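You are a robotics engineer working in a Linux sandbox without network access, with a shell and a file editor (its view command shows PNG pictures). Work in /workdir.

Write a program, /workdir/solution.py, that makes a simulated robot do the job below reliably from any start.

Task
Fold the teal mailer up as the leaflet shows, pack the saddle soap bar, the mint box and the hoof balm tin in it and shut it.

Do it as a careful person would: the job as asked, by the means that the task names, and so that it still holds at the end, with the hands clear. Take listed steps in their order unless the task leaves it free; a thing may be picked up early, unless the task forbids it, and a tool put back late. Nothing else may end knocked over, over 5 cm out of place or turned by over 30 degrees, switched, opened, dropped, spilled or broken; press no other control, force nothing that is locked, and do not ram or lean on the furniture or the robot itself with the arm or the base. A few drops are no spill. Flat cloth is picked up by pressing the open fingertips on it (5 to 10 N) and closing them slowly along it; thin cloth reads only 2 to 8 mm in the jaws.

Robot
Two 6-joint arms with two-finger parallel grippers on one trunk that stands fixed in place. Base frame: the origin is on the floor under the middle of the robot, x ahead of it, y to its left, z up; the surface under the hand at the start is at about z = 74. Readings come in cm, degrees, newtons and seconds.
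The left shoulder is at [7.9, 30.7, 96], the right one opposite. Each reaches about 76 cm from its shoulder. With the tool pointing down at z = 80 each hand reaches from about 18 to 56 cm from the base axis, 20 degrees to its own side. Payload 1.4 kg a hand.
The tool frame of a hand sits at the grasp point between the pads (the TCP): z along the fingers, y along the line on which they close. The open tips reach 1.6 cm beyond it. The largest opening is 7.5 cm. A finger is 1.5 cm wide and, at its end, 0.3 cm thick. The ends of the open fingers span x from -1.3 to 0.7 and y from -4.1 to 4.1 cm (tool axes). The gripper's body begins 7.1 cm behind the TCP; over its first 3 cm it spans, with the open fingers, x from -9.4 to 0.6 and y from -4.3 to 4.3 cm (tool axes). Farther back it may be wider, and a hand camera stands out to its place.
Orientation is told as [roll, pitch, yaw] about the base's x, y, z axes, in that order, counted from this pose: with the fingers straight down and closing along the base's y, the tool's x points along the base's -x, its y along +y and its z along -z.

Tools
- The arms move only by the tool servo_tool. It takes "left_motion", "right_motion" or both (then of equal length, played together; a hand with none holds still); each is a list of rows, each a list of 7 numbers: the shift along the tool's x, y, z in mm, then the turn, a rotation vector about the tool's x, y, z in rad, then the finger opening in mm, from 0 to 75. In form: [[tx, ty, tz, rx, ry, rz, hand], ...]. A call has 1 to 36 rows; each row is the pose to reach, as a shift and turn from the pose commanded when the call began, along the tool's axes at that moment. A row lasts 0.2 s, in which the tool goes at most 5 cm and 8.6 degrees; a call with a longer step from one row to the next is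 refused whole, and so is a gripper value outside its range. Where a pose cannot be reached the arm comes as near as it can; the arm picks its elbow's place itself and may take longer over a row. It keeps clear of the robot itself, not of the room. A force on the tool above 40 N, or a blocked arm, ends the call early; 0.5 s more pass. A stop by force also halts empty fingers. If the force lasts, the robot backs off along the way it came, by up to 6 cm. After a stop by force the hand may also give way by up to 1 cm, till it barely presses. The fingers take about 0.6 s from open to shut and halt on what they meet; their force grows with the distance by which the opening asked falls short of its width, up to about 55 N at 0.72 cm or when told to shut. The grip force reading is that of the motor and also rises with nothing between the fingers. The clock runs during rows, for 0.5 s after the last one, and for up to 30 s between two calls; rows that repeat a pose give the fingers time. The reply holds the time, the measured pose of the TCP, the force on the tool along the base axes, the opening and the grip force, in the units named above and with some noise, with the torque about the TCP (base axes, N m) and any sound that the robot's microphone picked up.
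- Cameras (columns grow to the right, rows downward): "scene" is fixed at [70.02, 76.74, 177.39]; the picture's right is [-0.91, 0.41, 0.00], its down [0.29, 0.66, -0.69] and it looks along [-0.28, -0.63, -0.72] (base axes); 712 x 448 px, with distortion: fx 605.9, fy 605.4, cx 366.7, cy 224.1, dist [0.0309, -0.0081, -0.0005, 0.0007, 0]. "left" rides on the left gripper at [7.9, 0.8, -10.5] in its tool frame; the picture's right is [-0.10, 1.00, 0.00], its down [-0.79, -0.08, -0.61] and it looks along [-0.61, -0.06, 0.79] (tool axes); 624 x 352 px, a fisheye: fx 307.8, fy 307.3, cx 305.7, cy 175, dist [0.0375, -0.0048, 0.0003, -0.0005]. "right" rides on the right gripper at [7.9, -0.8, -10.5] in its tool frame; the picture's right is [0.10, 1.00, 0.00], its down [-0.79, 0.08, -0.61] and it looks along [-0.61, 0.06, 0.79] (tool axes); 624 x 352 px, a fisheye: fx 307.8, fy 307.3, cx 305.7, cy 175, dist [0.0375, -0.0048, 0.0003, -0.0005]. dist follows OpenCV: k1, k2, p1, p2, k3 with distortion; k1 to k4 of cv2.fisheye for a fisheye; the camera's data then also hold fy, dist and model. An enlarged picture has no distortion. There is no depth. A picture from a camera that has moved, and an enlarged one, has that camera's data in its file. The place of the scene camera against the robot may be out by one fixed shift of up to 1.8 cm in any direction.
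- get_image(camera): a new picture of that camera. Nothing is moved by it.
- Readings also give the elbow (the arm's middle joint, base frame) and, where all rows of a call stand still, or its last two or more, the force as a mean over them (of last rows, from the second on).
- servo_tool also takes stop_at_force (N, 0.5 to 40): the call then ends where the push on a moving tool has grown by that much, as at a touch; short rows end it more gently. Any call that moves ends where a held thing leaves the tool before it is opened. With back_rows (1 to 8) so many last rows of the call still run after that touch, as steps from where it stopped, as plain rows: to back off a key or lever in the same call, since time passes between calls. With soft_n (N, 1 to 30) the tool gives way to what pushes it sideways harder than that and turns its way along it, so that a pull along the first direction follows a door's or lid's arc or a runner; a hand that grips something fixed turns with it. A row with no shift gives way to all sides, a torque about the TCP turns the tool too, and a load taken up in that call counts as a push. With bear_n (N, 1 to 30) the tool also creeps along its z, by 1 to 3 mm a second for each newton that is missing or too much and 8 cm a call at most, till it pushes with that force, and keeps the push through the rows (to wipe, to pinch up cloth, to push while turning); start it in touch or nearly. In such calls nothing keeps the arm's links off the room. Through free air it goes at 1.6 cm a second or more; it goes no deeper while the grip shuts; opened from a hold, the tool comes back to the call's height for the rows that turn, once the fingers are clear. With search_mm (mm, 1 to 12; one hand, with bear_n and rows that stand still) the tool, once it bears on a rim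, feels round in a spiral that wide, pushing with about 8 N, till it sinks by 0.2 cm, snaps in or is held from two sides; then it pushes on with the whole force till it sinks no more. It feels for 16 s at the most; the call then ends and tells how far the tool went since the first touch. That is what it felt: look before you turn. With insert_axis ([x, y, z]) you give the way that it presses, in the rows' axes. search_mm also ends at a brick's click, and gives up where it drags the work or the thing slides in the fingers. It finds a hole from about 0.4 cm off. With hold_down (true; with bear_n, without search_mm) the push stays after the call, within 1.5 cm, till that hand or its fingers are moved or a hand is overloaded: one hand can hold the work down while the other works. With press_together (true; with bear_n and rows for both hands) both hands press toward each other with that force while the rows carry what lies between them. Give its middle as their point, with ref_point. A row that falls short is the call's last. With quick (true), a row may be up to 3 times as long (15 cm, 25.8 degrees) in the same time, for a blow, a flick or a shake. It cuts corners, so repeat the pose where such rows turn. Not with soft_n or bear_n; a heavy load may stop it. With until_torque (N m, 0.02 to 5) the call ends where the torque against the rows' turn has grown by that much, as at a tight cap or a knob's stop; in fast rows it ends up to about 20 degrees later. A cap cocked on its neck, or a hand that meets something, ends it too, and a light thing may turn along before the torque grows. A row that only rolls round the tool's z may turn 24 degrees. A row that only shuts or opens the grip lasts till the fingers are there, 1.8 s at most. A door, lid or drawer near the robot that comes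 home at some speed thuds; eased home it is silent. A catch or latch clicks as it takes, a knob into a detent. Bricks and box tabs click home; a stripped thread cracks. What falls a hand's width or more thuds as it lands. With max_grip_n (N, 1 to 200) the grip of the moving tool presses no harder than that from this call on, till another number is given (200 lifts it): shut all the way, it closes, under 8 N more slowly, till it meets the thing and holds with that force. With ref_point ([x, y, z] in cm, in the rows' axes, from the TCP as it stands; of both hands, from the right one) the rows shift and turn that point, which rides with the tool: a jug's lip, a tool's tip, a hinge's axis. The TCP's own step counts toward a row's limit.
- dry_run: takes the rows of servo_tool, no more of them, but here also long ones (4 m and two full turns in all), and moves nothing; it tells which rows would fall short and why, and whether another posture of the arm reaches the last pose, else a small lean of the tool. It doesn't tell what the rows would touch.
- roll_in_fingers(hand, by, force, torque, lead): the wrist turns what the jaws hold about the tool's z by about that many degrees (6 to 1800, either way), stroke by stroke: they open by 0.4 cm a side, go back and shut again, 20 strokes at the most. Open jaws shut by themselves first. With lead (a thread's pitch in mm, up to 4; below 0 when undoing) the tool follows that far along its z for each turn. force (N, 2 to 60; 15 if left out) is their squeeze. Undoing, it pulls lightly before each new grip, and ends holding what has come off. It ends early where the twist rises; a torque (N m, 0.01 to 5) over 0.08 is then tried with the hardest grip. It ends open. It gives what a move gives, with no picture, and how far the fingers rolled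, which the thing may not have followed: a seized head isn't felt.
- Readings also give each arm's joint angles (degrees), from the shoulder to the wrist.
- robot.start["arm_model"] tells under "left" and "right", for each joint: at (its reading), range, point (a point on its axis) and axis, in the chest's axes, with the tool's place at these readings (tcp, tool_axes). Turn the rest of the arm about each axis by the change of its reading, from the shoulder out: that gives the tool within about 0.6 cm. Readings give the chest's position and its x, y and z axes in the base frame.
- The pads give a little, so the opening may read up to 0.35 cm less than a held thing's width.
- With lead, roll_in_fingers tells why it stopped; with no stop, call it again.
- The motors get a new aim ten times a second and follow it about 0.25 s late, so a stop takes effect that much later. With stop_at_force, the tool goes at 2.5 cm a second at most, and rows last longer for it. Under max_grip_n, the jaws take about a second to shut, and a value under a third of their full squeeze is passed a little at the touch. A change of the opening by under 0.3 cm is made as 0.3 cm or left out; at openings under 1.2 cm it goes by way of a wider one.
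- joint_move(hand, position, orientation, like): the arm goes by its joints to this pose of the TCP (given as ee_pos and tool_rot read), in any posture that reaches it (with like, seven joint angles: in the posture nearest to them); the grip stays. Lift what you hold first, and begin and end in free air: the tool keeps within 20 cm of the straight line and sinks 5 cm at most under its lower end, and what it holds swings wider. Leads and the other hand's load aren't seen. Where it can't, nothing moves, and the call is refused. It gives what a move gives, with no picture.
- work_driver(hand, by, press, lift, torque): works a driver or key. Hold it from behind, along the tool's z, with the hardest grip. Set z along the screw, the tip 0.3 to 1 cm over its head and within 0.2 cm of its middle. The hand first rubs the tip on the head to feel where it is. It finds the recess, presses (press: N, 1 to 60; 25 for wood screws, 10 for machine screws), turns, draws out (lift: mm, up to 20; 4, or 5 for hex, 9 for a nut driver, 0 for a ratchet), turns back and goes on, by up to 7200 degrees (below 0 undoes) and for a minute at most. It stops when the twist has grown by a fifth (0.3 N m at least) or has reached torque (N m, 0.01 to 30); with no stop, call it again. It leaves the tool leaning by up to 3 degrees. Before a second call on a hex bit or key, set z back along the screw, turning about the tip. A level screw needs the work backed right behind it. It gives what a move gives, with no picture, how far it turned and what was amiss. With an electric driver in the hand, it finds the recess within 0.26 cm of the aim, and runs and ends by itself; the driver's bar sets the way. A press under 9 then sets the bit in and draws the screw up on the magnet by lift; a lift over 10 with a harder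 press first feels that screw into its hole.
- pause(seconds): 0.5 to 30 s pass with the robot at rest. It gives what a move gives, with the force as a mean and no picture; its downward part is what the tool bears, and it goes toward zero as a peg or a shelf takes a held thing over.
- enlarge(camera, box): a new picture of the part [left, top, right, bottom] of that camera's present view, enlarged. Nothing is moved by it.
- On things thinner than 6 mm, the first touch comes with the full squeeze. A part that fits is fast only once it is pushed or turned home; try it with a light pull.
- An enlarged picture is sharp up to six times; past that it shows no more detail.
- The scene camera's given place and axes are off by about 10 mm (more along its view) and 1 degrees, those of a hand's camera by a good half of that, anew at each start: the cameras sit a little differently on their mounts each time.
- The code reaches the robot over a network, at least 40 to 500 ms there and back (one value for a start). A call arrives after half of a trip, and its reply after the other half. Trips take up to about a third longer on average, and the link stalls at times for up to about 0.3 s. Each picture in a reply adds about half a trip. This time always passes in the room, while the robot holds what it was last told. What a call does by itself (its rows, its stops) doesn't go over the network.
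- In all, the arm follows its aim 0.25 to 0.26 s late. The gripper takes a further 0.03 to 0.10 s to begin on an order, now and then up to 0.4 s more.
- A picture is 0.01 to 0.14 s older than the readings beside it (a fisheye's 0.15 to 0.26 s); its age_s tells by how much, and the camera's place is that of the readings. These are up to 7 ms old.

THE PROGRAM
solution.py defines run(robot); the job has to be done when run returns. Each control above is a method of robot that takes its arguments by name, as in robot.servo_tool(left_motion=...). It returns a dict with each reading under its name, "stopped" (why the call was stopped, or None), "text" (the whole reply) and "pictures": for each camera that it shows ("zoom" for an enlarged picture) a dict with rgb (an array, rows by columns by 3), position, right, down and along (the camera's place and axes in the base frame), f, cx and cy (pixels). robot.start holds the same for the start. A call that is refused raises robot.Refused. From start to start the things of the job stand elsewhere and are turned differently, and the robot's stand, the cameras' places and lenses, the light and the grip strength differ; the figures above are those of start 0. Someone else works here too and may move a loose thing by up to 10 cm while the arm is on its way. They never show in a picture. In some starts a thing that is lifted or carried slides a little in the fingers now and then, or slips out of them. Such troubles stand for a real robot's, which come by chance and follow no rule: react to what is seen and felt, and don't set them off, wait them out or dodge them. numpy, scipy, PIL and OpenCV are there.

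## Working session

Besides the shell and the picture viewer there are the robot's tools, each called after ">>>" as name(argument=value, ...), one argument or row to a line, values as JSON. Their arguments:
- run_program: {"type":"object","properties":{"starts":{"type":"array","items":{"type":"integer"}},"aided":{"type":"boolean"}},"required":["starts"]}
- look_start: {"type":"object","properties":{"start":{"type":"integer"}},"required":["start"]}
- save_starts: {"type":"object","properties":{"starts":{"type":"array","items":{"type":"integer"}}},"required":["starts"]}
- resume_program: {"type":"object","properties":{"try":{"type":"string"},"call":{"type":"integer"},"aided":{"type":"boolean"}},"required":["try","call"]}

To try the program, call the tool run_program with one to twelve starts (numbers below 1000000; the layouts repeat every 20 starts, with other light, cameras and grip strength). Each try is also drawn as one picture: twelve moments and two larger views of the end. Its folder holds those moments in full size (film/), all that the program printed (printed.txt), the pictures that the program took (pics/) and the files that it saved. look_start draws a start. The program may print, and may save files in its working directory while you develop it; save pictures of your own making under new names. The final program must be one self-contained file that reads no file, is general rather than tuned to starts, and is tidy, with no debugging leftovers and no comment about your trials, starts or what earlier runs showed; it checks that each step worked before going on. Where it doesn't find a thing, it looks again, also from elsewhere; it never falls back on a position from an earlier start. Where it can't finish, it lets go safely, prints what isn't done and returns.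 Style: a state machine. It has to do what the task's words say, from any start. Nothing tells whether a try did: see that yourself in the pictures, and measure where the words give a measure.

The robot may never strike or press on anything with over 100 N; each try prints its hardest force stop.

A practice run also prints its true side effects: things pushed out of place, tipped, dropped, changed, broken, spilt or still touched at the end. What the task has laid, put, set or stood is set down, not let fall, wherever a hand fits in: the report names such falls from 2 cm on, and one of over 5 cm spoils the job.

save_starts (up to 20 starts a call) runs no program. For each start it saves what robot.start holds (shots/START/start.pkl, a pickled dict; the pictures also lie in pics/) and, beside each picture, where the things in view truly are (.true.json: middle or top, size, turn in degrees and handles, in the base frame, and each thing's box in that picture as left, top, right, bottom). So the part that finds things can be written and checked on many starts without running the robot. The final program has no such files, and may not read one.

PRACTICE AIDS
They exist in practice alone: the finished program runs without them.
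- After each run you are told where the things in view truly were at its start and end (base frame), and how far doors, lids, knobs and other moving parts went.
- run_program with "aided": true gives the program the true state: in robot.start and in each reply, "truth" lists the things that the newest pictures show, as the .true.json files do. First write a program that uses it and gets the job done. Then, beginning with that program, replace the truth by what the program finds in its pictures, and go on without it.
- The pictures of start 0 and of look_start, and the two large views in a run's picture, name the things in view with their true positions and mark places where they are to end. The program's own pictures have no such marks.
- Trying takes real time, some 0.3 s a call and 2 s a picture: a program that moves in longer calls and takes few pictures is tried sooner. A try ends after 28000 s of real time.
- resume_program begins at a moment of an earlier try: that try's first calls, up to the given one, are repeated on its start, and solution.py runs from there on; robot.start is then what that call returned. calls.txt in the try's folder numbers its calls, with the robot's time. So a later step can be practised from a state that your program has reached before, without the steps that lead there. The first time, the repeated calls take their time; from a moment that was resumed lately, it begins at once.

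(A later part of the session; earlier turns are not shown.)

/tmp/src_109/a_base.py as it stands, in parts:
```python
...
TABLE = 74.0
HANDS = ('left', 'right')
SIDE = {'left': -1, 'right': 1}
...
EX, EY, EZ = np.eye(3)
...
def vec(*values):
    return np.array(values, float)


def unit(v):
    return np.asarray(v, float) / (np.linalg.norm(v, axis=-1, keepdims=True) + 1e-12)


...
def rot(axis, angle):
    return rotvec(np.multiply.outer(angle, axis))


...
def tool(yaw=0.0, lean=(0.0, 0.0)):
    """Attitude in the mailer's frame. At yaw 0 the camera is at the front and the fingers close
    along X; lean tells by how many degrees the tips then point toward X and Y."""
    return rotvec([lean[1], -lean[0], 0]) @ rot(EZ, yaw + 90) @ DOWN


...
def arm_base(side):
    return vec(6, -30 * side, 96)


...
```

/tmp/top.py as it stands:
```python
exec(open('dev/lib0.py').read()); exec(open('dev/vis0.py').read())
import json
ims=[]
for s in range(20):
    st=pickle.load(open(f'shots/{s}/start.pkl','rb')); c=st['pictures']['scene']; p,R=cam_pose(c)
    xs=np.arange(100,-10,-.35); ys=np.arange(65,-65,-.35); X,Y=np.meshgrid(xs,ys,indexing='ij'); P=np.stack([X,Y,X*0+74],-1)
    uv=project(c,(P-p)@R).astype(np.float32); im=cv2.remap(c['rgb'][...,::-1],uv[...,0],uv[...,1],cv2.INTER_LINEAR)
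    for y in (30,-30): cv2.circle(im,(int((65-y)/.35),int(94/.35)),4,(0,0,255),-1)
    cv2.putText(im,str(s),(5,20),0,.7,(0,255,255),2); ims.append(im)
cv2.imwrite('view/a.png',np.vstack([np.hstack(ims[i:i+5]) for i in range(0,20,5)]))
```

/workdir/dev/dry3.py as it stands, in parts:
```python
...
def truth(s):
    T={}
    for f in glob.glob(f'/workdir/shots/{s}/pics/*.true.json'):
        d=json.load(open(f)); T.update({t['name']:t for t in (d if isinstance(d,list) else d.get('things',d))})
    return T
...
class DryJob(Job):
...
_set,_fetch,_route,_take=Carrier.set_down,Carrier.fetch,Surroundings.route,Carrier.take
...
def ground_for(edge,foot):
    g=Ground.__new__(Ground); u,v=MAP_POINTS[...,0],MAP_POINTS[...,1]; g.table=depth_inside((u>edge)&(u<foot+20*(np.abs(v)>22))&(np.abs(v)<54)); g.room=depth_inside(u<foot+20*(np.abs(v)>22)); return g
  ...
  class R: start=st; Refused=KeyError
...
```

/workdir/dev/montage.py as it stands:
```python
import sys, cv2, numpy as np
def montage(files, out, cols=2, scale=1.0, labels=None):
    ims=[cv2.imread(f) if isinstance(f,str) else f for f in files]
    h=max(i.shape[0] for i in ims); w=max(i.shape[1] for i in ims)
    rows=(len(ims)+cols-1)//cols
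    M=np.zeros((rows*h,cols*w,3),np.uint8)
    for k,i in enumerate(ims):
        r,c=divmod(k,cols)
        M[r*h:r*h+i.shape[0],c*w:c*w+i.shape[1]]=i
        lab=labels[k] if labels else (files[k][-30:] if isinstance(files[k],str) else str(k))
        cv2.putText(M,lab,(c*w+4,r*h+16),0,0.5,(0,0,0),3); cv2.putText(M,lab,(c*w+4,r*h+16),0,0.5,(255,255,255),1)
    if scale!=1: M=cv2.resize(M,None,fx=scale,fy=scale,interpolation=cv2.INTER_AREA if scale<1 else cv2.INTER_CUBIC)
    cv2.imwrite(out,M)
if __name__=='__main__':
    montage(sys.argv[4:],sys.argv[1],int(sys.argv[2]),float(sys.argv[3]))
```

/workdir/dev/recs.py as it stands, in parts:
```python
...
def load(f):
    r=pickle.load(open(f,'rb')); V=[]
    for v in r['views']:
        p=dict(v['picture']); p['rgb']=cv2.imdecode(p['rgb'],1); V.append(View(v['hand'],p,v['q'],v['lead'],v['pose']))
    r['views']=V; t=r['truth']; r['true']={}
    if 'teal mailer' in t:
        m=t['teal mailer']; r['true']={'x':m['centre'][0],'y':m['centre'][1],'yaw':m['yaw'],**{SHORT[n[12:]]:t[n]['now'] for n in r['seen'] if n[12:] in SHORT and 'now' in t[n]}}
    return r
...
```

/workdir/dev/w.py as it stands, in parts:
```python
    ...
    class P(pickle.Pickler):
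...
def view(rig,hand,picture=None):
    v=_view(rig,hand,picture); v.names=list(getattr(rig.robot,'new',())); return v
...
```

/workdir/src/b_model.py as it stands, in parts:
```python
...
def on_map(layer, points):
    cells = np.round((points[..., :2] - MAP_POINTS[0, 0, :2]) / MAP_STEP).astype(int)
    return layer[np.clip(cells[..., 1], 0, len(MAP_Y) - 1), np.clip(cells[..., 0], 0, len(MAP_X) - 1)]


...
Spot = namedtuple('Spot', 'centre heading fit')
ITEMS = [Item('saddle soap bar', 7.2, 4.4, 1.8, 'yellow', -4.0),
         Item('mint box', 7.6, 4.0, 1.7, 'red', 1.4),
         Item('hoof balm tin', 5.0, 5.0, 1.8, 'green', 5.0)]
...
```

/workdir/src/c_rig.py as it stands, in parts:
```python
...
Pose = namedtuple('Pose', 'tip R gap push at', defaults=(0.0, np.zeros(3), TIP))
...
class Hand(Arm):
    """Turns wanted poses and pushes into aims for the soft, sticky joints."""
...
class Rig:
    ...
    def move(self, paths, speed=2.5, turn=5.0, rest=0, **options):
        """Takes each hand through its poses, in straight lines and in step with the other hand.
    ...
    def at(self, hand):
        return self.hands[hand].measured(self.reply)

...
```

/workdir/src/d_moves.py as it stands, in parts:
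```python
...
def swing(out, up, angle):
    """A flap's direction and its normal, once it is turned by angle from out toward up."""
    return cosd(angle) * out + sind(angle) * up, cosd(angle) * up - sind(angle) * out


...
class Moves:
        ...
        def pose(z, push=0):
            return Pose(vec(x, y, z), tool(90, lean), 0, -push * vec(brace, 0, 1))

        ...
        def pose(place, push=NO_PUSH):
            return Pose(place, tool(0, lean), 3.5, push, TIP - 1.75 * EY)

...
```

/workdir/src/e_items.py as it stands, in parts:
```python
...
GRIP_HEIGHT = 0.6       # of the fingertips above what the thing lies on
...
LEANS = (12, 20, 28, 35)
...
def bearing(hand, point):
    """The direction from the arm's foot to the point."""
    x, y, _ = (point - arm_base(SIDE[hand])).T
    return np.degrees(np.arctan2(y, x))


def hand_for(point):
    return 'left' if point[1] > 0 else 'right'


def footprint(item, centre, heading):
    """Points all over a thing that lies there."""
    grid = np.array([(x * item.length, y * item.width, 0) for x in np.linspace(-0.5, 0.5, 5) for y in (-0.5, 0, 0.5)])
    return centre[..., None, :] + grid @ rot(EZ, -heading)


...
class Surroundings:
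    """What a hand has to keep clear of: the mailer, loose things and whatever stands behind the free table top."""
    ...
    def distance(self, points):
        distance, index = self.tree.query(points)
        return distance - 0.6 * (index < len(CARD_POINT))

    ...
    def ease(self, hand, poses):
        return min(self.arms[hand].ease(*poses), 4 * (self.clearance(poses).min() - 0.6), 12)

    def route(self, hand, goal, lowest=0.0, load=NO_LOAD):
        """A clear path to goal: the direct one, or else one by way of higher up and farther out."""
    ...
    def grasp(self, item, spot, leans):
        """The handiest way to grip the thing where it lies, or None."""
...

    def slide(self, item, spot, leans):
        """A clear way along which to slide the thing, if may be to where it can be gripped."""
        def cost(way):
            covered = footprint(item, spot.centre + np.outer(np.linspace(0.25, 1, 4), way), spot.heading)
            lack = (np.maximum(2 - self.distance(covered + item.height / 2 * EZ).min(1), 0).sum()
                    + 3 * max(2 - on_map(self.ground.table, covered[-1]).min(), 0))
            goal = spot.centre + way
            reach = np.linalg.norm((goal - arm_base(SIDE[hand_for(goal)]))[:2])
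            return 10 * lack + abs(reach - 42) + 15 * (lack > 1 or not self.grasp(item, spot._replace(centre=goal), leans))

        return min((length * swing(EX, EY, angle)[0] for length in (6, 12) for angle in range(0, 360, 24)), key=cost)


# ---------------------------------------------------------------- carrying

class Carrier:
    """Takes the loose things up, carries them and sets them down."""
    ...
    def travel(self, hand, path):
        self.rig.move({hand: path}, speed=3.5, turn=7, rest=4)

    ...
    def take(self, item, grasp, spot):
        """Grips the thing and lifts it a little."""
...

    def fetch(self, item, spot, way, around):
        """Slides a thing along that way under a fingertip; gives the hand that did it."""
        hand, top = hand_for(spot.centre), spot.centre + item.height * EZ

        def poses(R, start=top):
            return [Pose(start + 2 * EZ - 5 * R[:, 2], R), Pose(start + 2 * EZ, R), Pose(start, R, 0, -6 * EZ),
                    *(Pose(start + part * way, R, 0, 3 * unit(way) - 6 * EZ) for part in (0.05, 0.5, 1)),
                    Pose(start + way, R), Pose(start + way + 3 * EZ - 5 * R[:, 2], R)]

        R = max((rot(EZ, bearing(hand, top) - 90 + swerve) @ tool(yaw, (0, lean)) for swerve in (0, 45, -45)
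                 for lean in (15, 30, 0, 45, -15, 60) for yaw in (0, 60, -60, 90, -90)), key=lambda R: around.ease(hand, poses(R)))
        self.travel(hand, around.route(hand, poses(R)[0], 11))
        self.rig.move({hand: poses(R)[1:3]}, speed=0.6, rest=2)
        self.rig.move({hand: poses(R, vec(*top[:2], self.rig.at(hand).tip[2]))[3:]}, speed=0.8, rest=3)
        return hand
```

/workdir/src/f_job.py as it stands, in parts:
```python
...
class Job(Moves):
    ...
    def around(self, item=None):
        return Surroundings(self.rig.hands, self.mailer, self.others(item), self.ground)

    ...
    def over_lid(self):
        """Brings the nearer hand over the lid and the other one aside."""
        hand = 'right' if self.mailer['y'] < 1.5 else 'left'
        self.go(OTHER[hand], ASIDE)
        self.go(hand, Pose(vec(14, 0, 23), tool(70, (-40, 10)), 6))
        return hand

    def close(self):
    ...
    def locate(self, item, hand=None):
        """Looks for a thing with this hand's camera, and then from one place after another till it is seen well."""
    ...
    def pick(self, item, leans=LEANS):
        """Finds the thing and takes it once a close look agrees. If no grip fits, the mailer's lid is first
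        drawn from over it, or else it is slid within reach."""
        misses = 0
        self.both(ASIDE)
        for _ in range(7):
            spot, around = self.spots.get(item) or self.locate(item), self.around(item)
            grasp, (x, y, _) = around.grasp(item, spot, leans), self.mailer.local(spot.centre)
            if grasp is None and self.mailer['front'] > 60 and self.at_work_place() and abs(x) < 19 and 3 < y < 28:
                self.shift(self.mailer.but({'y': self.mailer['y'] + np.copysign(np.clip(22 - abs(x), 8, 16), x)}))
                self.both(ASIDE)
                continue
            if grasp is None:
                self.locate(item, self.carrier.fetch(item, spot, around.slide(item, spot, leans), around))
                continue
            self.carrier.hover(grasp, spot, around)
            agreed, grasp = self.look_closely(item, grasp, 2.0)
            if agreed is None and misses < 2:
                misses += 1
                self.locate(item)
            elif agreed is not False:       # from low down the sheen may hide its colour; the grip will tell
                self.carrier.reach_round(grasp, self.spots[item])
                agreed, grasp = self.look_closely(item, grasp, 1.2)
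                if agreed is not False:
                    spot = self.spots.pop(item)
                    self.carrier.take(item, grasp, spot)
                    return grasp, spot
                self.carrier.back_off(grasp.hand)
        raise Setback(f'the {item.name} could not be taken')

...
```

View /workdir/view/a.png

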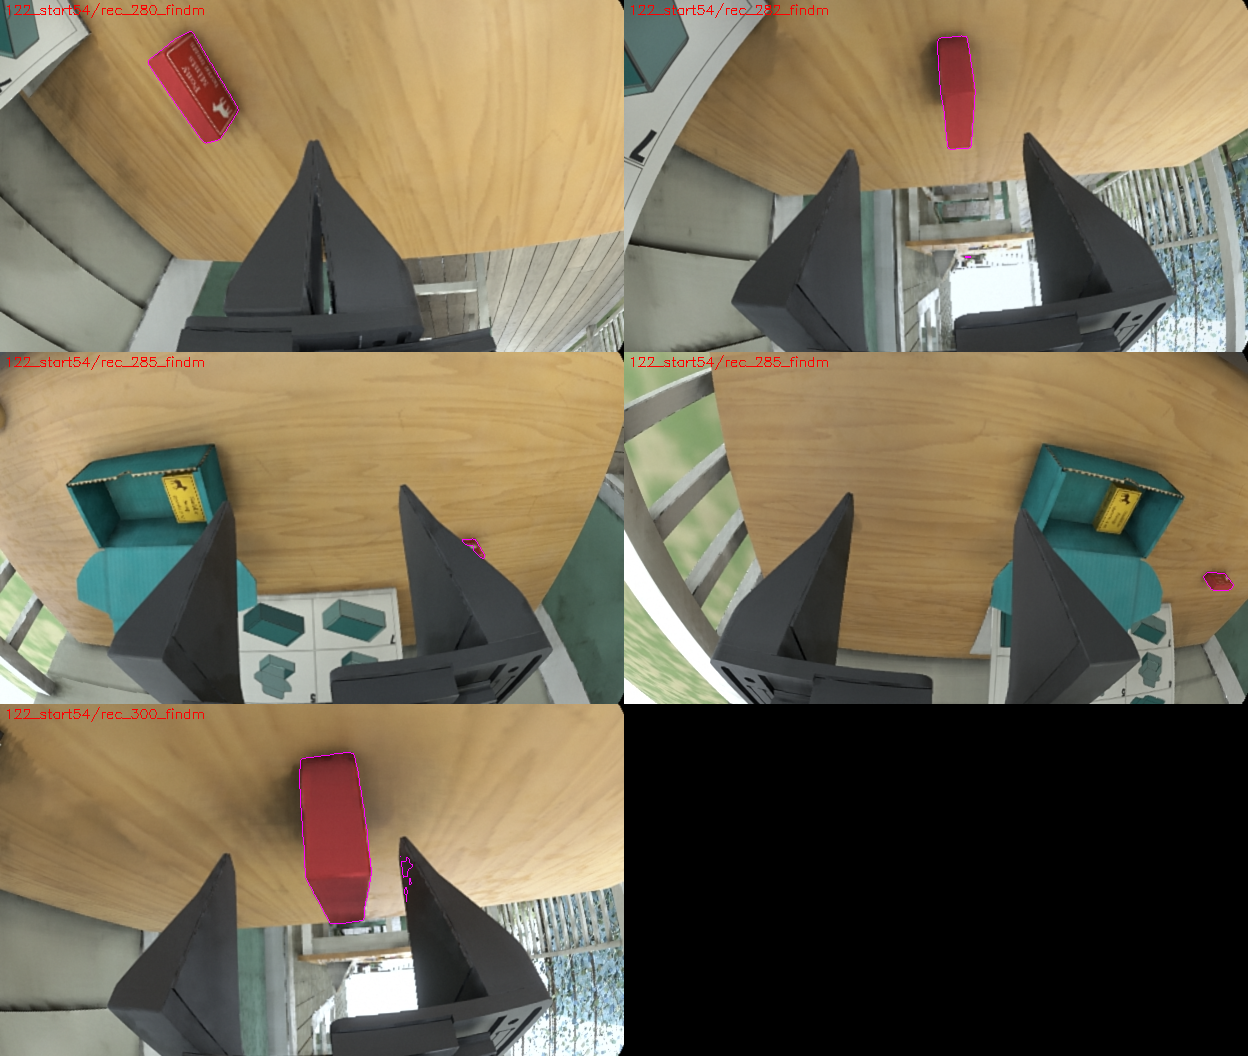

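```bash
cd /workdir; python3 dev/montage.py view/c.png 3 0.7 runs/122_start54/film/{04,06,07,08,09,11}*.png
```

```text
(no output)
```

View /workdir/view/c.png

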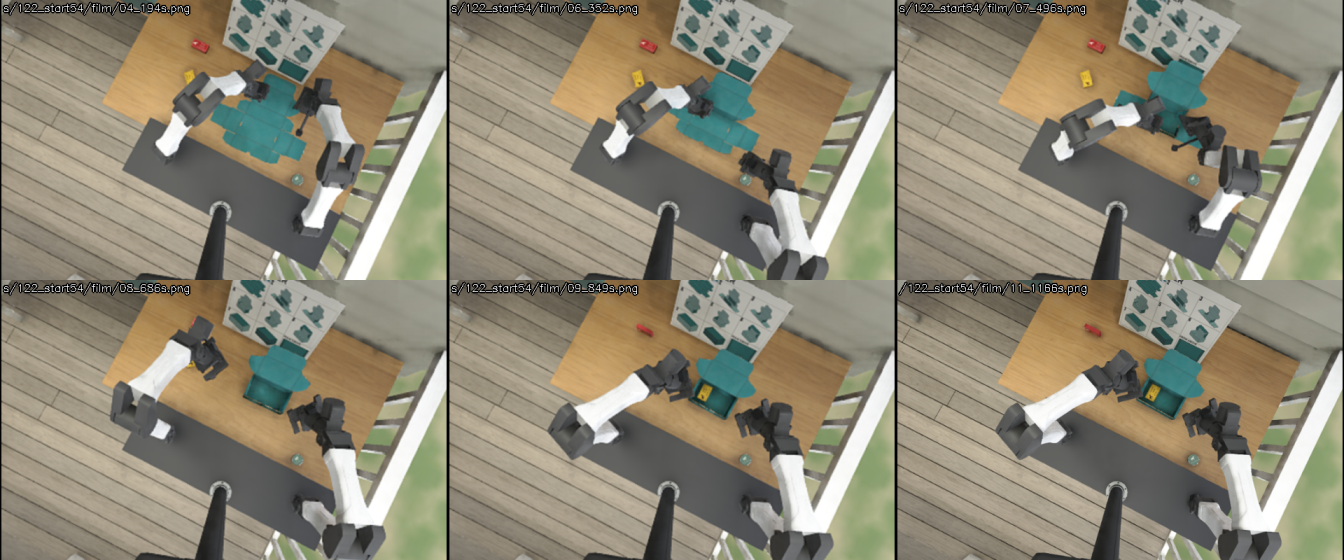

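```bash
cd /workdir; cat dev/dry3.py
```

```text
"""dry3.py seed count [park]: random things packed on an ideal robot"""
import sys,glob,json,pickle
exec(open('/workdir/dev/top.py').read().split("if __name__")[0])
def truth(s):
    T={}
    for f in glob.glob(f'/workdir/shots/{s}/pics/*.true.json'):
        d=json.load(open(f)); T.update({t['name']:t for t in (d if isinstance(d,list) else d.get('things',d))})
    return T
VERBOSE='-v' in sys.argv
class DryRig(Rig):
    t=0; job=None
    def play(rig,steps,**o):
        W={}; n=len(next(iter(steps.values()))); rig.t+=n*.2+.9
        def low(k,v,i,what):
            if k not in W or v<W[k][0]: W[k]=(v,i,what)
        f=sys._getframe(1)
        while f.f_code.co_name in ('move','go','play','both','travel','run'): f=f.f_back
        m=rig.job.mailer; tree=m and card_tree(m)
        for i in range(n):
            A={h:cloud(a.side,inverse(a.side,*(a.aim_at(steps[h][i]) if h in steps else a.aim)[:2])[0],a.pose.gap) for h,a in rig.hands.items()}
            if i%2 and i<n-1: continue
            C={}
            for h,a in rig.hands.items():
                q,mg=a.joints(a.pose); C[h]=c=cloud(a.side,q,a.pose.gap)
                if h not in steps: continue
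                low('reach',mg,i,f'{h[0]} {q.round(0)}'); k=c[:,4]>0; z=c[k,2]-c[k,3]-TABLE; low('table',z.min(),i,h[0]+PART[int(c[k,4][z.argmin()])])
                low('platform',min(room(c),room(A[h])),i,h[0])
                if tree and (f.f_code.co_name in Job.__dict__ or f.f_code.co_name in Carrier.__dict__ or f.f_code.co_name!=rig.last or f.f_code.co_name in('hold','clasp','unclasp','let_go','drag')):
                    k=c[:,4]>(0 if f.f_code.co_name not in Job.__dict__ else -1); d,j=tree[0].query(c[k,:3]); d=d-c[k,3]-CARD/2; low('card',d.min(),i,f'{h[0]}{PART[int(c[k,4][d.argmin()])]}/{NAMES[tree[1][j[d.argmin()]]]}')
            for key,a,b in (('hands',C['left'],C['right']),('aims',A['left'],A['right'])):
                low(key,apart(a,b),i,'')
        for h in steps: rig.hands[h].aim=rig.hands[h].aim_at(steps[h][-1])
        rig.last=f.f_code.co_name
        lim={'reach':5,'table':.25,'platform':.8,'hands':2.5,'aims':2,'card':.5}
        bad=[f'{k} {v:.1f}@{i}/{n} {w}' for k,(v,i,w) in W.items() if v<lim[k]]
        if bad: print(f'   {f.f_code.co_name}:{f.f_lineno}','; '.join(bad))
    def wait(rig,s=.5): rig.t+=s
    def at(rig,h): return rig.hands[h].pose._replace(gap=rig.job.width if rig.laden else .25)
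    def view(rig,h,p=None): rig.t+=.5

import time
class DryJob(Job):
    def look(j,e=None): j.mailer=j.mailer.but(e or {}); j.both(LOOK)
    def check_in_place(j,h): pass
    def find(j,item,v,boxed=False): return j.true[item]
_set,_fetch,_route,_take=Carrier.set_down,Carrier.fetch,Surroundings.route,Carrier.take
def set_down(c,item,g,centre,*a): _set(c,item,g,centre,*a); c.rig.job.true[item]=Spot(centre,g.heading,1)
def fetch(c,item,spot,way,ar): h=_fetch(c,item,spot,way,ar); c.rig.job.true[item]=spot._replace(centre=spot.centre+way); print('   fetched',spot.centre[:2],way[:2]); return h
def take(c,item,g,spot): print('   take',g.hand,np.array(g[1:])); c.rig.job.width=item.width; _take(c,item,g,spot)
def route(s,hand,goal,lowest=0,load=NO_LOAD):
    t=time.time(); r=_route(s,hand,goal,lowest,load); a=s.arms[hand].pose; d=np.r_[r[0].tip-a.tip,r[-2].tip-goal.tip][[1,2,4,5]]
    c=s.clearance([p for leg in zip([a]+r,r) for p in line(*leg)],load).min()
    if c<1 or abs(d[[0,2]]).max()>0 or max(r[0].tip[2]-max(a.tip[2],TABLE+lowest),0)>0: print('   route',sys._getframe(1).f_code.co_name,hand[0],d.round(),f'clear {c:.1f} {time.time()-t:.1f}s')
    return r
Carrier.set_down,Carrier.fetch,Surroundings.route,Carrier.take=set_down,fetch,route,take
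def ground_for(edge,foot):
    g=Ground.__new__(Ground); u,v=MAP_POINTS[...,0],MAP_POINTS[...,1]; g.table=depth_inside((u>edge)&(u<foot+20*(np.abs(v)>22))&(np.abs(v)<54)); g.room=depth_inside(u<foot+20*(np.abs(v)>22)); return g
if __name__=='__main__':
  st=pickle.load(open('/workdir/shots/7/start.pkl','rb'))
  class R: start=st; Refused=KeyError
  for seed in range(int(sys.argv[1]),int(sys.argv[1])+int(sys.argv[2])):
    rng=np.random.default_rng(seed); j=DryJob(R); j.rig.__class__=DryRig; j.rig.job=j; j.rig.last=''; j.ground=ground_for(14,rng.uniform(62,75))
    j.mailer=M(38.5,0,-90,front=89,back=90,lid=-48,left_wing=8,right_wing=8,**{f'{h} {p}':90 for h in HANDS for p in ('outer','top','inner','front ear','back ear')})
    item=ITEMS[rng.integers(3)]; side=-1 if item is ITEMS[2] else 1
    while 1:
        c=vec(rng.uniform(25,68),side*rng.uniform(8,42),TABLE); h=rng.uniform(0,180)
        if on_map(j.ground.table,c)>4 and not(abs(c[0]-38.5)<10 and abs(c[1])<14): break
    j.true={item:Spot(c,h,1)}; j.spots=dict(j.true); j.tin_hand='right'; j.rig.move({h:a.sweep(j.placed(h,LOOK,j.mailer)) for h,a in j.rig.hands.items()})
    print(seed,item.colour,c[:2].round(),round(h)); t=time.time(); j.attempt(('pack',item.name))
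```

```bash
cd /workdir; export OMP_NUM_THREADS=1; python3 - <<'E'
import re
p='src/e_items.py'; s=open(p).read()
a=s.index('    def slide(self, item, spot, leans):'); b=s.index('# ---------------------------------------------------------------- carrying')
s=s[:a]+'''    def rake(self, item, spot, way):
        """The handiest poses in which both fingertips come down behind the thing and slide it along that way."""
        along, heading = unit(way), np.degrees(np.arctan2(way[1], way[0]))
        start = spot.centre + (((footprint(item, spot.centre, spot.heading) - spot.centre) @ along).min() - 2.8) * along
        end = start + way + 2 * along

        def poses(R):
            return [Pose(place + (GRIP_HEIGHT + rise) * EZ - back * R[:, 2], R, 2.6) for place, rise, back in (
                (start, 3, 5), (start, 3, 0), (start, 0, 0), (end, 0, 0), (end - 1.5 * along, 1, 0), (end - 1.5 * along, 4, 4))]

        return max((poses(rot(EZ, heading + flip) @ tool(0, (0, lean))) for flip in (-90, 90) for lean in (15, 0, 30, -15, -30)),
                   key=lambda poses: self.ease(hand_for(spot.centre), poses))

    def slide(self, item, spot, leans):
        """The poses that rake the thing along a clear way, if may be to where it can be gripped."""
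        def cost(way):
            covered = footprint(item, spot.centre + np.outer(np.linspace(0.25, 1, 4), way), spot.heading)
            lack = (np.maximum(2 - self.distance(covered + item.height / 2 * EZ).min(1), 0).sum()
                    + 3 * max(2 - on_map(self.ground.table, covered[-1]).min(), 0)
                    + max(1 - self.ease(hand_for(spot.centre), self.rake(item, spot, way)), 0))
            goal = spot.centre + way
            reach = np.linalg.norm((goal - arm_base(SIDE[hand_for(goal)]))[:2])
            return 10 * lack + abs(reach - 42) + 15 * (lack > 1 or not self.grasp(item, spot._replace(centre=goal), leans))

        ways = [length * swing(EX, EY, angle)[0] for length in (6, 12) for angle in range(0, 360, 24)]
        return self.rake(item, spot, min(ways, key=cost))


'''+s[b:]
a=s.index('    def fetch(self, item, spot, way, around):')
s=s[:a]+'''    def fetch(self, hand, poses, around):
        """Rakes a thing along the table."""
        self.travel(hand, around.route(hand, poses[0], 11))
        self.rig.move({hand: poses[1:]}, speed=0.9, rest=3)
'''
open(p,'w').write(s)
p='src/f_job.py'; s=open(p).read()
s=s.replace('''                self.locate(item, self.carrier.fetch(item, spot, around.slide(item, spot, leans), around))
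''','''                self.carrier.fetch(hand_for(spot.centre), around.slide(item, spot, leans), around)
                self.locate(item, hand_for(spot.centre))
''')
open(p,'w').write(s)
p='dev/dry3.py'; s=open(p).read()
s=s.replace('''def fetch(c,item,spot,way,ar): h=_fetch(c,item,spot,way,ar); c.rig.job.true[item]=spot._replace(centre=spot.centre+way); print('   fetched',spot.centre[:2],way[:2]); return h''','''def fetch(c,h,P,ar):
    way=P[3].tip-P[2].tip; way=way-2*unit(way); item,spot=next(iter(c.rig.job.true.items())); print('   fetch',spot.centre[:2],way[:2],'z',P[2].R[:,2],'ease',round(ar.ease(h,P),1))
    _fetch(c,h,P,ar); c.rig.job.true[item]=spot._replace(centre=spot.centre+way)''')
open(p,'w').write(s)
E
(timeout 500 python3 dev/dry3.py 0 25 > /tmp/d0.txt 2>&1 &  timeout 500 python3 dev/dry3.py 25 25 > /tmp/d1.txt 2>&1; wait); cat /tmp/d0.txt /tmp/d1.txt | awk '/^[0-9]/{h=$0; f=0} /fetch|reach|pack/{if(!f)print h; f=1; print}' | cut -c1-170 | head -70
```

```text
0 red [27.  9.] 146
    print(seed,item.colour,c[:2].round(),round(h)); t=time.time(); j.attempt(('pack',item.name))
  File "<string>", line 2103, in pack
25 green [ 34. -21.] 0
    print(seed,item.colour,c[:2].round(),round(h)); t=time.time(); j.attempt(('pack',item.name))
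  File "<string>", line 2104, in pack
```

```bash
cd /workdir; export OMP_NUM_THREADS=1; tail -12 /tmp/d0.txt
```

```text
0 red [27.  9.] 146
Traceback (most recent call last):
  File "/workdir/dev/dry3.py", line 71, in <module>
    print(seed,item.colour,c[:2].round(),round(h)); t=time.time(); j.attempt(('pack',item.name))
                                                                   ~~~~~~~~~^^^^^^^^^^^^^^^^^^^^
  File "<string>", line 1681, in attempt
  File "<string>", line 2103, in pack
  File "<string>", line 2054, in pick
  File "<string>", line 1744, in at_work_place
AttributeError: 'NoneType' object has no attribute 'work'
```

```bash
cd /workdir; export OMP_NUM_THREADS=1; sed -i 's/    def check_in_place(j,h): pass/    def check_in_place(j,h): pass\n    def at_work_place(j): return j.mailer.near(SQUARE,5,20)\n    def shift(j,goal=None): print("   shift"); j.mailer=j.mailer.toward(goal)\n    def set_aside(j,*a): print("   aside")/' dev/dry3.py
(timeout 500 python3 dev/dry3.py 0 25 > /tmp/d0.txt 2>&1 &  timeout 500 python3 dev/dry3.py 25 25 > /tmp/d1.txt 2>&1; wait); cat /tmp/d0.txt /tmp/d1.txt | awk '/^[0-9]/{h=$0; f=0} /fetch|reach|pack|rror/{if(!f)print h; f=1; print}' | cut -c1-170 | head -70
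```

```text
0 red [27.  9.] 146
   fetch [26.76  8.56] [ 3.71 11.41] z [-0.15 -0.48 -0.87] ease 5.8
4 green [ 67. -11.] 109
   fetch [ 66.98 -10.75] [1.85 5.71] z [ 0.15  0.48 -0.87] ease -16.7
   fetch:1576 reach -3.6@24/30 r [ -1.  79.  14.  78.  61. 109.]
   fetch:1577 reach -12.7@18/33 r [  8.  91.  14.  61.  63. 120.]
   fetch [68.83 -5.04] [ -6.   -10.39] z [ 0.25  0.43 -0.87] ease -30.2
   route fetch r [ 0.  3. -8.  3.] clear 5.6 0.1s
   fetch:1576 reach -22.4@12/17 r [ 16.  84.  14.  60.  70. 140.]
   fetch:1577 reach -26.2@6/40 r [ 18.  89.  14.  54.  70. 142.]
   pick:2056 reach -9.7@0/30 r [  4.  63.  53.  46.  65. 128.]
   fetch [ 62.83 -15.43] [6. 0.] z [ 0.5   0.   -0.87] ease 0.6
   fetch:1577 reach 4.6@18/33 r [15. 72. 43. 36. 98. 13.]
   fetch [ 68.83 -15.43] [ -6.   -10.39] z [ 0.25  0.43 -0.87] ease -22.4
   fetch:1576 reach -15.9@24/30 r [  7.  80.  14.  67.  66. 131.]
   fetch:1577 reach -18.3@6/40 r [  8.  89.  14.  58.  67. 133.]
   fetch [ 62.83 -25.83] [4.01 4.46] z [ 0.33  0.37 -0.87] ease 0.9
   route fetch r [-8.  3.  0.  3.] clear 10.2 0.1s
   fetch:1576 reach -0.6@2/40 r [-13.  72.  27.  71.  61. 110.]
   fetch:1577 reach 4.9@18/33 r [  2.  71.  44.  43.  69. -42.]
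   fetch [ 66.85 -21.37] [ 4.01 -4.46] z [ 0.33 -0.37 -0.87] ease -8.9
   route fetch r [ 0.  3. -8.  3.] clear 1.6 0.2s
   fetch:1576 reach 2.6@16/24 r [  20.   54.   64.   50.  118. -115.]
   fetch:1577 reach -4.9@18/33 r [  17.   91.   14.   62.  117. -118.]
pack hoof balm tin - the hoof balm tin could not be taken
   back_out:1863 reach -3.4@9/10 r [  23.   76.   14.   79.  118. -111.]
10 yellow [61. 13.] 92
   fetch [60.62 13.08] [ 4.01 -4.46] z [ 0.33 -0.37 -0.87] ease 6.7
   fetch [64.64  8.62] [ 1.85 -5.71] z [ 0.15 -0.48 -0.87] ease -8.1
   fetch:1577 reach -4.1@18/33 l [ 10.  91.  14.  60.  64. 122.]
   fetch [66.49  2.91] [ 1.85 -5.71] z [ 0.15 -0.48 -0.87] ease -18.6
   fetch:1576 reach -1.6@0/14 l [  7.  75.  21.  70.  63. 119.]
   fetch:1577 reach -14.6@18/33 l [ 16.  91.  14.  58.  65. 128.]
   fetch [68.35 -2.8 ] [1.85 5.71] z [ 0.15  0.48 -0.87] ease -25.8
   fetch:1576 reach -7.4@24/30 r [  6.  79.  14.  74.  63. 117.]
   fetch:1577 reach -21.8@18/33 r [ 15.  91.  14.  58.  65. 127.]
   fetch [70.2   2.91] [-11.74  -2.49] z [ 0.49  0.1  -0.87] ease -34.6
   fetch:1576 reach -26.0@48/54 l [  28.   81.   14.   62.  109. -144.]; hands 1.3@50/54 ; aims 0.6@50/54 
   fetch:1577 reach -30.5@6/40 l [  27.   89.   14.   53.  108. -145.]; card -3.7@24/40 lwrist/tuck; hands 1.2@20/40 ; aims 1.1@22/40 
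   fetch [58.46  0.42] [ 4.01 -4.46] z [ 0.33 -0.37 -0.87] ease -2.5
   route fetch l [ 0. 15.  8. 15.] clear -1.1 0.2s
   fetch:1576 reach -17.7@0/38 l [  36.   63.   47.   50.  112. -136.]; card 0.0@0/38 lfinger/tuck
   fetch:1577 reach 1.5@18/33 l [ 28.  76.  35.  40.  80. -17.]; card 0.1@26/33 lbody/tuck; hands 1.5@18/33 ; aims 1.5@18/33 
pack saddle soap bar - the saddle soap bar could not be taken
   back_out:1863 reach -16.7@0/9 r [ 12.  83.  14.  67.  64. 124.]
19 red [56. 35.] 97
   fetch [55.88 34.55] [-9.71  7.05] z [ 0.4  -0.29 -0.87] ease 12
23 red [62. 15.] 39
   fetch [61.7  14.86] [ 1.85 -5.71] z [ 0.15 -0.48 -0.87] ease -2.3
   fetch:1577 reach 1.7@18/33 l [  5.  72.  51.  44.  63. 116.]
   fetch [63.55  9.15] [ 1.85 -5.71] z [ 0.15 -0.48 -0.87] ease -8.5
   fetch:1577 reach -4.5@18/33 l [ 11.  83.  29.  52.  64. 122.]
   fetch [65.41  3.45] [ 1.85 -5.71] z [ 0.15 -0.48 -0.87] ease -15.6
   route fetch l [8. 3. 8. 3.] clear 9.3 0.2s
   fetch:1576 reach 0.1@14/18 l [  7.  68.  44.  55.  63. 118.]
   fetch:1577 reach -11.6@18/33 l [ 16.  91.  14.  58.  66. 128.]
   fetch [67.26 -2.26] [-11.74   2.49] z [ 0.49 -0.1  -0.87] ease -30.3
   route fetch r [0. 1. 0. 9.] clear 0.9 0.2s
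   fetch:1576 reach -26.0@24/32 r [  29.   75.   14.   68.  109. -143.]; card -1.2@28/32 rmotor/tuck; hands 0.1@28/32 ; aims -0.8@28/32 
   fetch:1577 reach -26.3@6/40 r [  28.   89.   14.   53.  109. -144.]; card -3.0@24/40 rmotor/left wing; hands 0.0@0/40 ; aims 0.2@0/40 
   fetch [55.52  0.24] [ 1.85 -5.71] z [ 0.15 -0.48 -0.87] ease -7.9
   route fetch l [8. 3. 0. 3.] clear 2.1 0.2s
   fetch:1576 reach -5.4@0/40 l [ 10.  81.  14.  69.  64. 122.]; hands -3.3@32/40 ; aims -2.9@32/40 
   fetch:1577 reach 2.3@18/33 l [ 29.  75.  37.  45.  70. -39.]; card -0.8@18/33 lmotor/tuck; hands -5.4@16/33 ; aims -6.5@14/33 
   fetch [57.38 -5.47] [-1.25 11.93] z [-0.05  0.5  -0.87] ease -9.2
   route fetch r [-8. 15. -8. 15.] clear -1.2 0.2s
   fetch:1576 reach -24.2@44/54 r [ -6.  67.  14. 105.  61.  77.]; card -0.0@0/54 rfinger/tuck; hands -3.5@0/54 ; aims -2.5@0/54 
   fetch:1577 reach -4.7@0/40 r [ 3. 83. 14. 85. 60. 87.]; card -1.1@30/40 rwrist/tuck; hands -1.2@32/40 ; aims -1.2@32/40 
pack mint box - the mint box could not be taken
   back_out:1863 reach -7.7@8/9 r [14. 77. 14. 85. 60. 99.]; card -0.7@0/9 rmotor/tuck; hands -1.0@0/9 ; aims -0.4@0/9 
```

```bash
cd /workdir; export OMP_NUM_THREADS=1; cat > dev/far.py <<'E'
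exec(open('/workdir/dev/dry3.py').read().split("if __name__=='__main__':\n  st")[0])
st=pickle.load(open('/workdir/shots/7/start.pkl','rb')); arms={h:Hand(h,st) for h in HANDS}
m=M(38.5,0,-90,front=89,back=90,lid=-48,left_wing=8,right_wing=8,**{f'{h} {p}':90 for h in HANDS for p in ('outer','top','inner','front ear','back ear')})
g=ground_for(14,75); A=Surroundings(arms,m,{},g)
for s in range(20):
    T=truth(s); out=[]
    for it in ITEMS:
        if it.name not in T: out.append('?'); continue
        c=vec(*T[it.name]['centre'][:2],TABLE); sp=Spot(c,T[it.name]['yaw'],1); gr=A.grasp(it,sp,LEANS[:2] if it is ITEMS[2] else LEANS)
        out.append(f"{it.colour[0]}({c[0]:.0f},{c[1]:.0f}) r{np.linalg.norm((c-arm_base(SIDE[hand_for(c)]))[:2]):.0f}{'' if gr else ' NOGRASP'}")
    print(s,*out)
E
python3 dev/far.py; grep -h "find.*err" runs/1[0-2]*/log.txt | wc -l
```

```text
0 y(63,9) r61 NOGRASP r(42,12) r40 NOGRASP g(26,-44) r25
1 y(38,22) r33 r(20,26) r15 NOGRASP g(37,-33) r31
2 y(41,51) r41 r(49,35) r43 g(43,-19) r38
3 y(55,32) r49 r(48,20) r43 g(27,-42) r24
4 y(53,23) r48 r(24,25) r19 NOGRASP g(42,-36) r37
5 y(25,42) r23 r(46,44) r43 g(39,-13) r37 NOGRASP
6 y(51,35) r45 r(45,51) r44 g(58,-6) r58 NOGRASP
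7 y(65,21) r59 r(52,30) r47 g(36,-52) r37
8 y(54,21) r49 r(30,14) r29 g(47,-35) r42
9 y(60,23) r55 NOGRASP r(34,27) r28 g(33,-38) r28
10 y(49,30) r43 r(60,27) r54 g(61,-22) r56
11 y(34,31) r28 r(54,30) r49 g(42,-28) r36
12 y(57,19) r52 NOGRASP r(30,22) r25 g(38,-44) r35
13 y(61,27) r55 NOGRASP r(44,30) r38 g(54,-38) r49
14 y(40,39) r35 r(56,42) r52 NOGRASP g(21,-25) r16 NOGRASP
15 y(51,28) r45 r(31,32) r25 g(60,-30) r54
16 y(51,24) r45 r(42,37) r36 g(41,-32) r35
17 y(66,25) r61 NOGRASP r(42,35) r37 g(41,-30) r35
18 y(42,40) r37 r(48,28) r42 g(43,-28) r37
19 y(45,19) r40 r(59,33) r53 NOGRASP g(45,-37) r40
900
```

```bash
cd /workdir; for r in runs/{086,104,109,110,113,122}_start*; do s=${r##*start}; case $((s%20)) in 0|1|4|6|9|12|13|14|17|19) echo "== ${r##*/} L$((s%20)): $(grep -E '^  find|pack|park' $r/log.txt | awk '/find/{gsub(/[\[\]]/,""); if($3=="None"){printf "%s- ",substr($2,1,1)} else {k=substr($2,1,1); x=$3; y=$4; if(k!=lk|| (x-lx)^2+(y-ly)^2>4) printf "%s(%.0f,%.0f) ",k,x,y; lk=k; lx=x; ly=y}} /^[0-9]/{printf "| "}')";; esac; done | cut -c1-230
```

```text
== 086_start0 L0: s(64,7) m(43,11) b(25,-45) | s(59,17) s(56,24) | m(43,11) m- m- m- m- m- 
== 086_start1 L1: s(38,23) m(20,26) b(37,-32) | s(38,23) s(45,35) | b(37,-32) b(41,-39) | s(44,35) s(-4,2) | m(31,31) m(1,2) | b(41,-39) b(4,-0) 
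== 086_start14 L14: s(41,39) m(57,42) b(22,-25) 
== 086_start17 L17: s(66,25) m(42,35) b(41,-29) | m(42,35) | b(42,-30) b(45,-37) | s(59,34) s(-4,2) | m(42,37) m(1,2) | b(44,-37) b(5,-0) 
== 104_start0 L0: s(64,7) m(43,11) b(25,-45) | s(56,15) s(53,24) | m(43,11) m(56,27) | s(53,23) s- | s- | s(41,7) s(43,8) s- s- | s(39,-5) s- s- s- s- s- s- 
== 104_start12 L12: s(58,18) m(31,22) b(38,-45) | s(53,28) | m(31,22) m(38,37) | s(53,28) s(-5,1) | m(39,37) m(1,1) | b(38,-45) b(5,-4) 
== 104_start4 L4: s(54,22) m(25,25) b(43,-36) | s- s(54,22) s- s- s- s- s- | s- s- s- s- s- s- | s- s- s- s- s- s- | s- s- s- s- s- s- 
== 104_start6 L6: s(52,35) m(46,51) b(59,-6) | b(51,-29) | s(51,35) s(-5,1) | m(46,51) m(1,1) | b(51,-29) b(4,-0) 
== 104_start9 L9: s(61,22) m(34,26) b(32,-39) | m(34,26) m(40,37) | s(55,32) s(-5,1) | m(40,37) m(1,2) | b(32,-39) b(5,-0) 
== 109_start20 L0: s(64,7) m(43,11) b(25,-45) | s(64,7) | m(43,11) m(51,23) | s- s- s- s(64,9) s(58,18) s(52,27) s(-5,1) | m- m- m- m- m- | m- m- m- m- m- | m- m- m- m- m- | m- m- m- m- m- 
== 109_start24 L4: s(54,22) m(25,25) b(43,-36) | s(54,22) s- s(-4,2) | m(35,32) m(1,2) | b(42,-37) b(5,0) 
== 109_start33 L13: s(60,28) m(43,30) b(54,-38) | m(43,30) m(45,35) | s(60,28) s(-4,2) | m(45,35) m(1,2) | b(53,-38) b(5,0) 
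== 109_start34 L14: s(41,39) m(57,42) b(22,-25) | s(41,39) s(-5,1) | m(49,38) m(1,1) | b(32,-32) b(4,-0) 
== 109_start39 L19: s(45,20) m(60,33) b(46,-36) | s(45,20) s(51,22) | s(-5,1) | m(50,35) m(1,1) | b(46,-37) b(4,-0) 
== 110_start20 L0: s(64,7) m(43,11) b(25,-45) | s(55,14) s(52,24) | m(43,11) m(58,32) | s(53,23) s(-5,1) | m(58,31) m(1,1) | b(24,-46) b(4,-0) 
== 110_start21 L1: s(38,23) m(20,26) b(37,-33) | s(38,23) s(41,13) s(51,20) | b(37,-32) b(39,-36) | s(51,20) s(-5,1) | m(31,21) m(1,2) | b(39,-36) b(5,0) 
== 110_start26 L6: s(52,35) m(46,51) b(59,-6) | b(50,-28) | s(51,35) s(-5,1) | m(45,51) m(1,1) | b(50,-29) b(4,0) 
== 110_start29 L9: s(61,22) m(34,26) b(32,-39) | m(34,26) m(41,36) | s(50,24) s(-4,1) | m(40,35) m(1,1) | b(31,-39) b(4,-0) 
== 110_start32 L12: s(58,18) m(30,22) b(38,-45) | s(49,24) s(51,24) | m(31,22) m(38,36) | s(51,24) s(-5,1) | m(38,36) m(1,1) | b(37,-46) b(5,-0) 
== 110_start37 L17: s(66,25) m(42,35) b(42,-30) | m(42,35) | b(42,-30) b(45,-36) | s(55,27) s(-4,2) | m(41,36) m(1,1) | b(44,-36) b(4,0) 
== 110_start39 L19: s(45,20) m(60,33) b(46,-36) | s(45,20) s(51,22) | s(-5,2) | m(49,31) m(1,1) | b(46,-37) b(4,0) 
== 113_start40 L0: s(64,7) m(43,11) b(25,-45) | s(55,14) | m(43,11) m(51,23) | s(53,15) s(53,8) s- s- s(58,19) s(53,8) s(53,14) s(51,8) 
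== 113_start41 L1: s(38,23) m(20,26) b(37,-32) | s(38,23) s(45,33) | b(37,-32) b(40,-38) | s(45,34) s(-4,1) | m(31,21) m(1,1) | b(40,-38) b(4,0) 
== 113_start44 L4: s(54,22) m(25,25) b(42,-36) | s(54,22) s- s(-4,1) | m(38,19) m(1,1) | b(42,-37) b(4,-0) 
== 113_start46 L6: s(52,35) m(46,51) b(59,-6) | b(51,-29) | s(51,35) s(-4,1) | m(45,51) m(1,1) | b(50,-29) b(4,0) 
== 113_start49 L9: s(61,22) m(34,26) b(32,-39) | m(34,26) m(40,35) | s(50,24) s(-4,1) | m(40,35) m(1,1) | b(32,-39) b(3,-0) 
== 122_start52 L12: s(58,18) m(31,22) b(38,-45) | s(47,20) s(51,20) | m(31,22) m(38,36) | s(51,20) s(-4,1) | m(39,36) m(1,1) | b(38,-45) b(4,-0) 
== 122_start53 L13: s(60,28) m(43,30) b(54,-38) | m(43,30) m(45,35) | s(60,28) s(-4,2) | m(45,36) m(1,1) | b(53,-38) b(4,0) 
== 122_start54 L14: s(41,39) m(57,42) b(22,-25) | s(41,39) s(-4,1) | m(55,42) m- m(56,45) m- m- m(55,53) m- m- | m- m(56,45) m(55,42) m- m- m- m(55,57) m- m- | m- m(56,45) m- m(56,45) m(55,43) m- m- m(55,54) m- m- | m- m(56,45) m(
== 122_start57 L17: s(66,25) m(42,35) b(42,-30) | m(42,35) | b(42,-30) b(45,-36) | s(55,27) s(-4,1) | m(42,36) m(1,1) | b(45,-36) b(4,0) 
== 122_start59 L19: s(45,20) m(60,33) b(46,-36) | s(45,20) s(51,21) | s(-4,2) | m(49,31) m(1,1) | b(46,-36) b(4,0) 
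== 122_start60 L0: s(64,6) m(43,11) b(25,-46) | s(55,13) s(58,28) | m(43,11) m(59,34) 
== 122_start61 L1: s(38,22) m(20,26) b(37,-32) | s(38,22) s(45,36) | b(37,-32) b(39,-36) 
```

```bash
cd /workdir; export OMP_NUM_THREADS=1; cp src/e_items.py dev/e_items_rake.py; python3 - <<'E'
old=open('/workdir/runs/122_start54/solution.py').read()
p='src/e_items.py'; s=open(p).read()
a=s.index('    def rake(self, item, spot, way):'); b=s.index('# ---------------------------------------------------------------- carrying')
oa=old.index('    def slide(self, item, spot, leans):'); ob=old.index('# ---------------------------------------------------------------- carrying')
s=s[:a]+old[oa:ob]+s[b:]
a=s.index('    def fetch(self, hand, poses, around):')
oa=old.index('    def fetch(self, item, spot, way, around):'); ob=old.index('        return hand\n',oa)+len('        return hand\n')
s=s[:a]+old[oa:ob]
open(p,'w').write(s)
p='src/f_job.py'; s=open(p).read()
s=s.replace('''                self.carrier.fetch(hand_for(spot.centre), around.slide(item, spot, leans), around)
                self.locate(item, hand_for(spot.centre))
''','''                self.locate(item, self.carrier.fetch(item, spot, around.slide(item, spot, leans), around))
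''')
open(p,'w').write(s)
p='dev/dry3.py'; s=open(p).read()
a=s.index('def fetch(c,h,P,ar):'); b=s.index('def take(c,item')
s=s[:a]+"def fetch(c,item,spot,way,ar): h=_fetch(c,item,spot,way,ar); c.rig.job.true[item]=spot._replace(centre=spot.centre+way); print('   fetched',spot.centre[:2],way[:2]); return h\n"+s[b:]
open(p,'w').write(s)
E
tail -18 src/e_items.py; sed -n 275,282p runs/122_start54/calls.txt | cut -c1-200; ls runs/122_start54/ck_27*; cat dev/build.py; ls dev
```

```text
        if self.rig.at(hand).gap > 1:
            self.rig.move({hand: [pose._replace(tip=vec(*pose.tip[:2], TABLE + GRIP_HEIGHT))]}, speed=1, rest=2)

    def fetch(self, item, spot, way, around):
        """Slides a thing along that way under a fingertip; gives the hand that did it."""
        hand, top = hand_for(spot.centre), spot.centre + item.height * EZ

        def poses(R, start=top):
            return [Pose(start + 2 * EZ - 5 * R[:, 2], R), Pose(start + 2 * EZ, R), Pose(start, R, 0, -6 * EZ),
                    *(Pose(start + part * way, R, 0, 3 * unit(way) - 6 * EZ) for part in (0.05, 0.5, 1)),
                    Pose(start + way, R), Pose(start + way + 3 * EZ - 5 * R[:, 2], R)]

        R = max((rot(EZ, bearing(hand, top) - 90 + swerve) @ tool(yaw, (0, lean)) for swerve in (0, 45, -45)
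                 for lean in (15, 30, 0, 45, -15, 60) for yaw in (0, 60, -60, 90, -90)), key=lambda R: around.ease(hand, poses(R)))
        self.travel(hand, around.route(hand, poses(R)[0], 11))
        self.rig.move({hand: poses(R)[1:3]}, speed=0.6, rest=2)
        self.rig.move({hand: poses(R, vec(*top[:2], self.rig.at(hand).tip[2]))[3:]}, speed=0.8, rest=3)
        return hand
275 753.4 s get_image
276 760.5 s servo_tool
277 766.9 s servo_tool
278 770.6 s servo_tool
279 778.0 s servo_tool
280 778.3 s get_image
281 782.5 s servo_tool
282 782.8 s get_image
runs/122_start54/ck_275.pkl
"""build.py [experiment.py[,more.py] [checkpoint.pkl ...]] -> solution.py (no argument: the final program)"""
import sys,glob,base64,zlib,pickle
s=''.join(open(f).read() for f in sorted(glob.glob('/workdir/src/*.py')))
if len(sys.argv)>1:
    s+=open('/workdir/dev/hooks.py').read()
    B=[open(f,'rb').read() for f in sys.argv[2:]]; s+=f"CHECKPOINTS={[base64.b64encode(zlib.compress(b)) for b in B]!r}\n"
    s+=''.join(open(f).read() for f in sys.argv[1].split(','))
open('/workdir/solution.py','w').write(s); compile(s,'solution.py','exec')
alldry.sh
body.py
build.py
ck.py
cks.py
col.py
dry.py
dry2.py
dry3.py
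e1.py
e2.py
e3.py
e4.py
e5.py
e6.py
e7.py
e8.py
e9.py
e_items_rake.py
est.py
f1.py
f2.py
far.py
fi.py
fi2.py
fr.py
fv.py
g1.py
g10.py
g11.py
g12.py
g13.py
g14.py
g15.py
g16.py
g17.py
g18.py
g19.py
g2.py
g20.py
g21.py
g22.py
g23.py
g24.py
g25.py
g26.py
g27.py
g28.py
g29.py
g3.py
g30.py
g31.py
g32.py
g33.py
g34.py
g35.py
g36.py
g37.py
g38.py
g39.py
g4.py
g5.py
g6.py
g7.py
g8.py
g9.py
gr.py
hooks.py
hue.py
hue2.py
k1.py
kin0.py
lab.py
last.sh
late.py
lay.py
leaf.py
lg.sh
lib0.py
lk.py
montage.py
o.py
pk.py
range.py
reach.py
recs.py
rect.py
rig1.py
rig2.py
rv.py
short.sh
starts.py
sum.py
supp.py
t1.py
top.py
tr.sh
vis0.py
w.py
x0.py
x1.py
```

```bash
cd /workdir; export OMP_NUM_THREADS=1; cat > dev/o.py <<'E'
COUNT=1
def fetch(self,item,spot,way,around):
    hand, top = hand_for(spot.centre), spot.centre + item.height * EZ
    def poses(R, start=top):
        return [Pose(start + 2 * EZ - 5 * R[:, 2], R), Pose(start + 2 * EZ, R), Pose(start, R, 0, -6 * EZ),
                *(Pose(start + part * way, R, 0, 3 * unit(way) - 6 * EZ) for part in (0.05, 0.25, 0.5, 1)),
                Pose(start + way, R), Pose(start + way + 3 * EZ - 5 * R[:, 2], R)]
    R = max((rot(EZ, bearing(hand, top) - 90 + swerve) @ tool(yaw, (0, lean)) for swerve in (0, 45, -45)
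             for lean in (15, 30, 0, 45, -15, 60) for yaw in (0, 60, -60, 90, -90)), key=lambda R: around.ease(hand, poses(R)))
    print('fetch',top,way,R.round(2).tolist())
    def tell():
        p=self.rig.at(hand); self.rig.view(hand); t=self.rig.robot.new.get(item.name)
        print('   ',self.rig.robot.n,p.tip,p.tip-self.rig.hands[hand].pose.tip,t and (t['centre'],t['yaw']))
    self.travel(hand, around.route(hand, poses(R)[0], 11)); tell()
    self.rig.move({hand: poses(R)[1:3]}, speed=0.6, rest=2); tell()
    for p in poses(R, vec(*top[:2], self.rig.at(hand).tip[2]))[3:]:
        self.rig.move({hand:[p]}, speed=0.8, rest=1); tell()
    raise SystemExit
Carrier.fetch=fetch
E
python3 dev/build.py dev/w.py,dev/o.py runs/122_start54/ck_275.pkl
```

```text
(no output)
```

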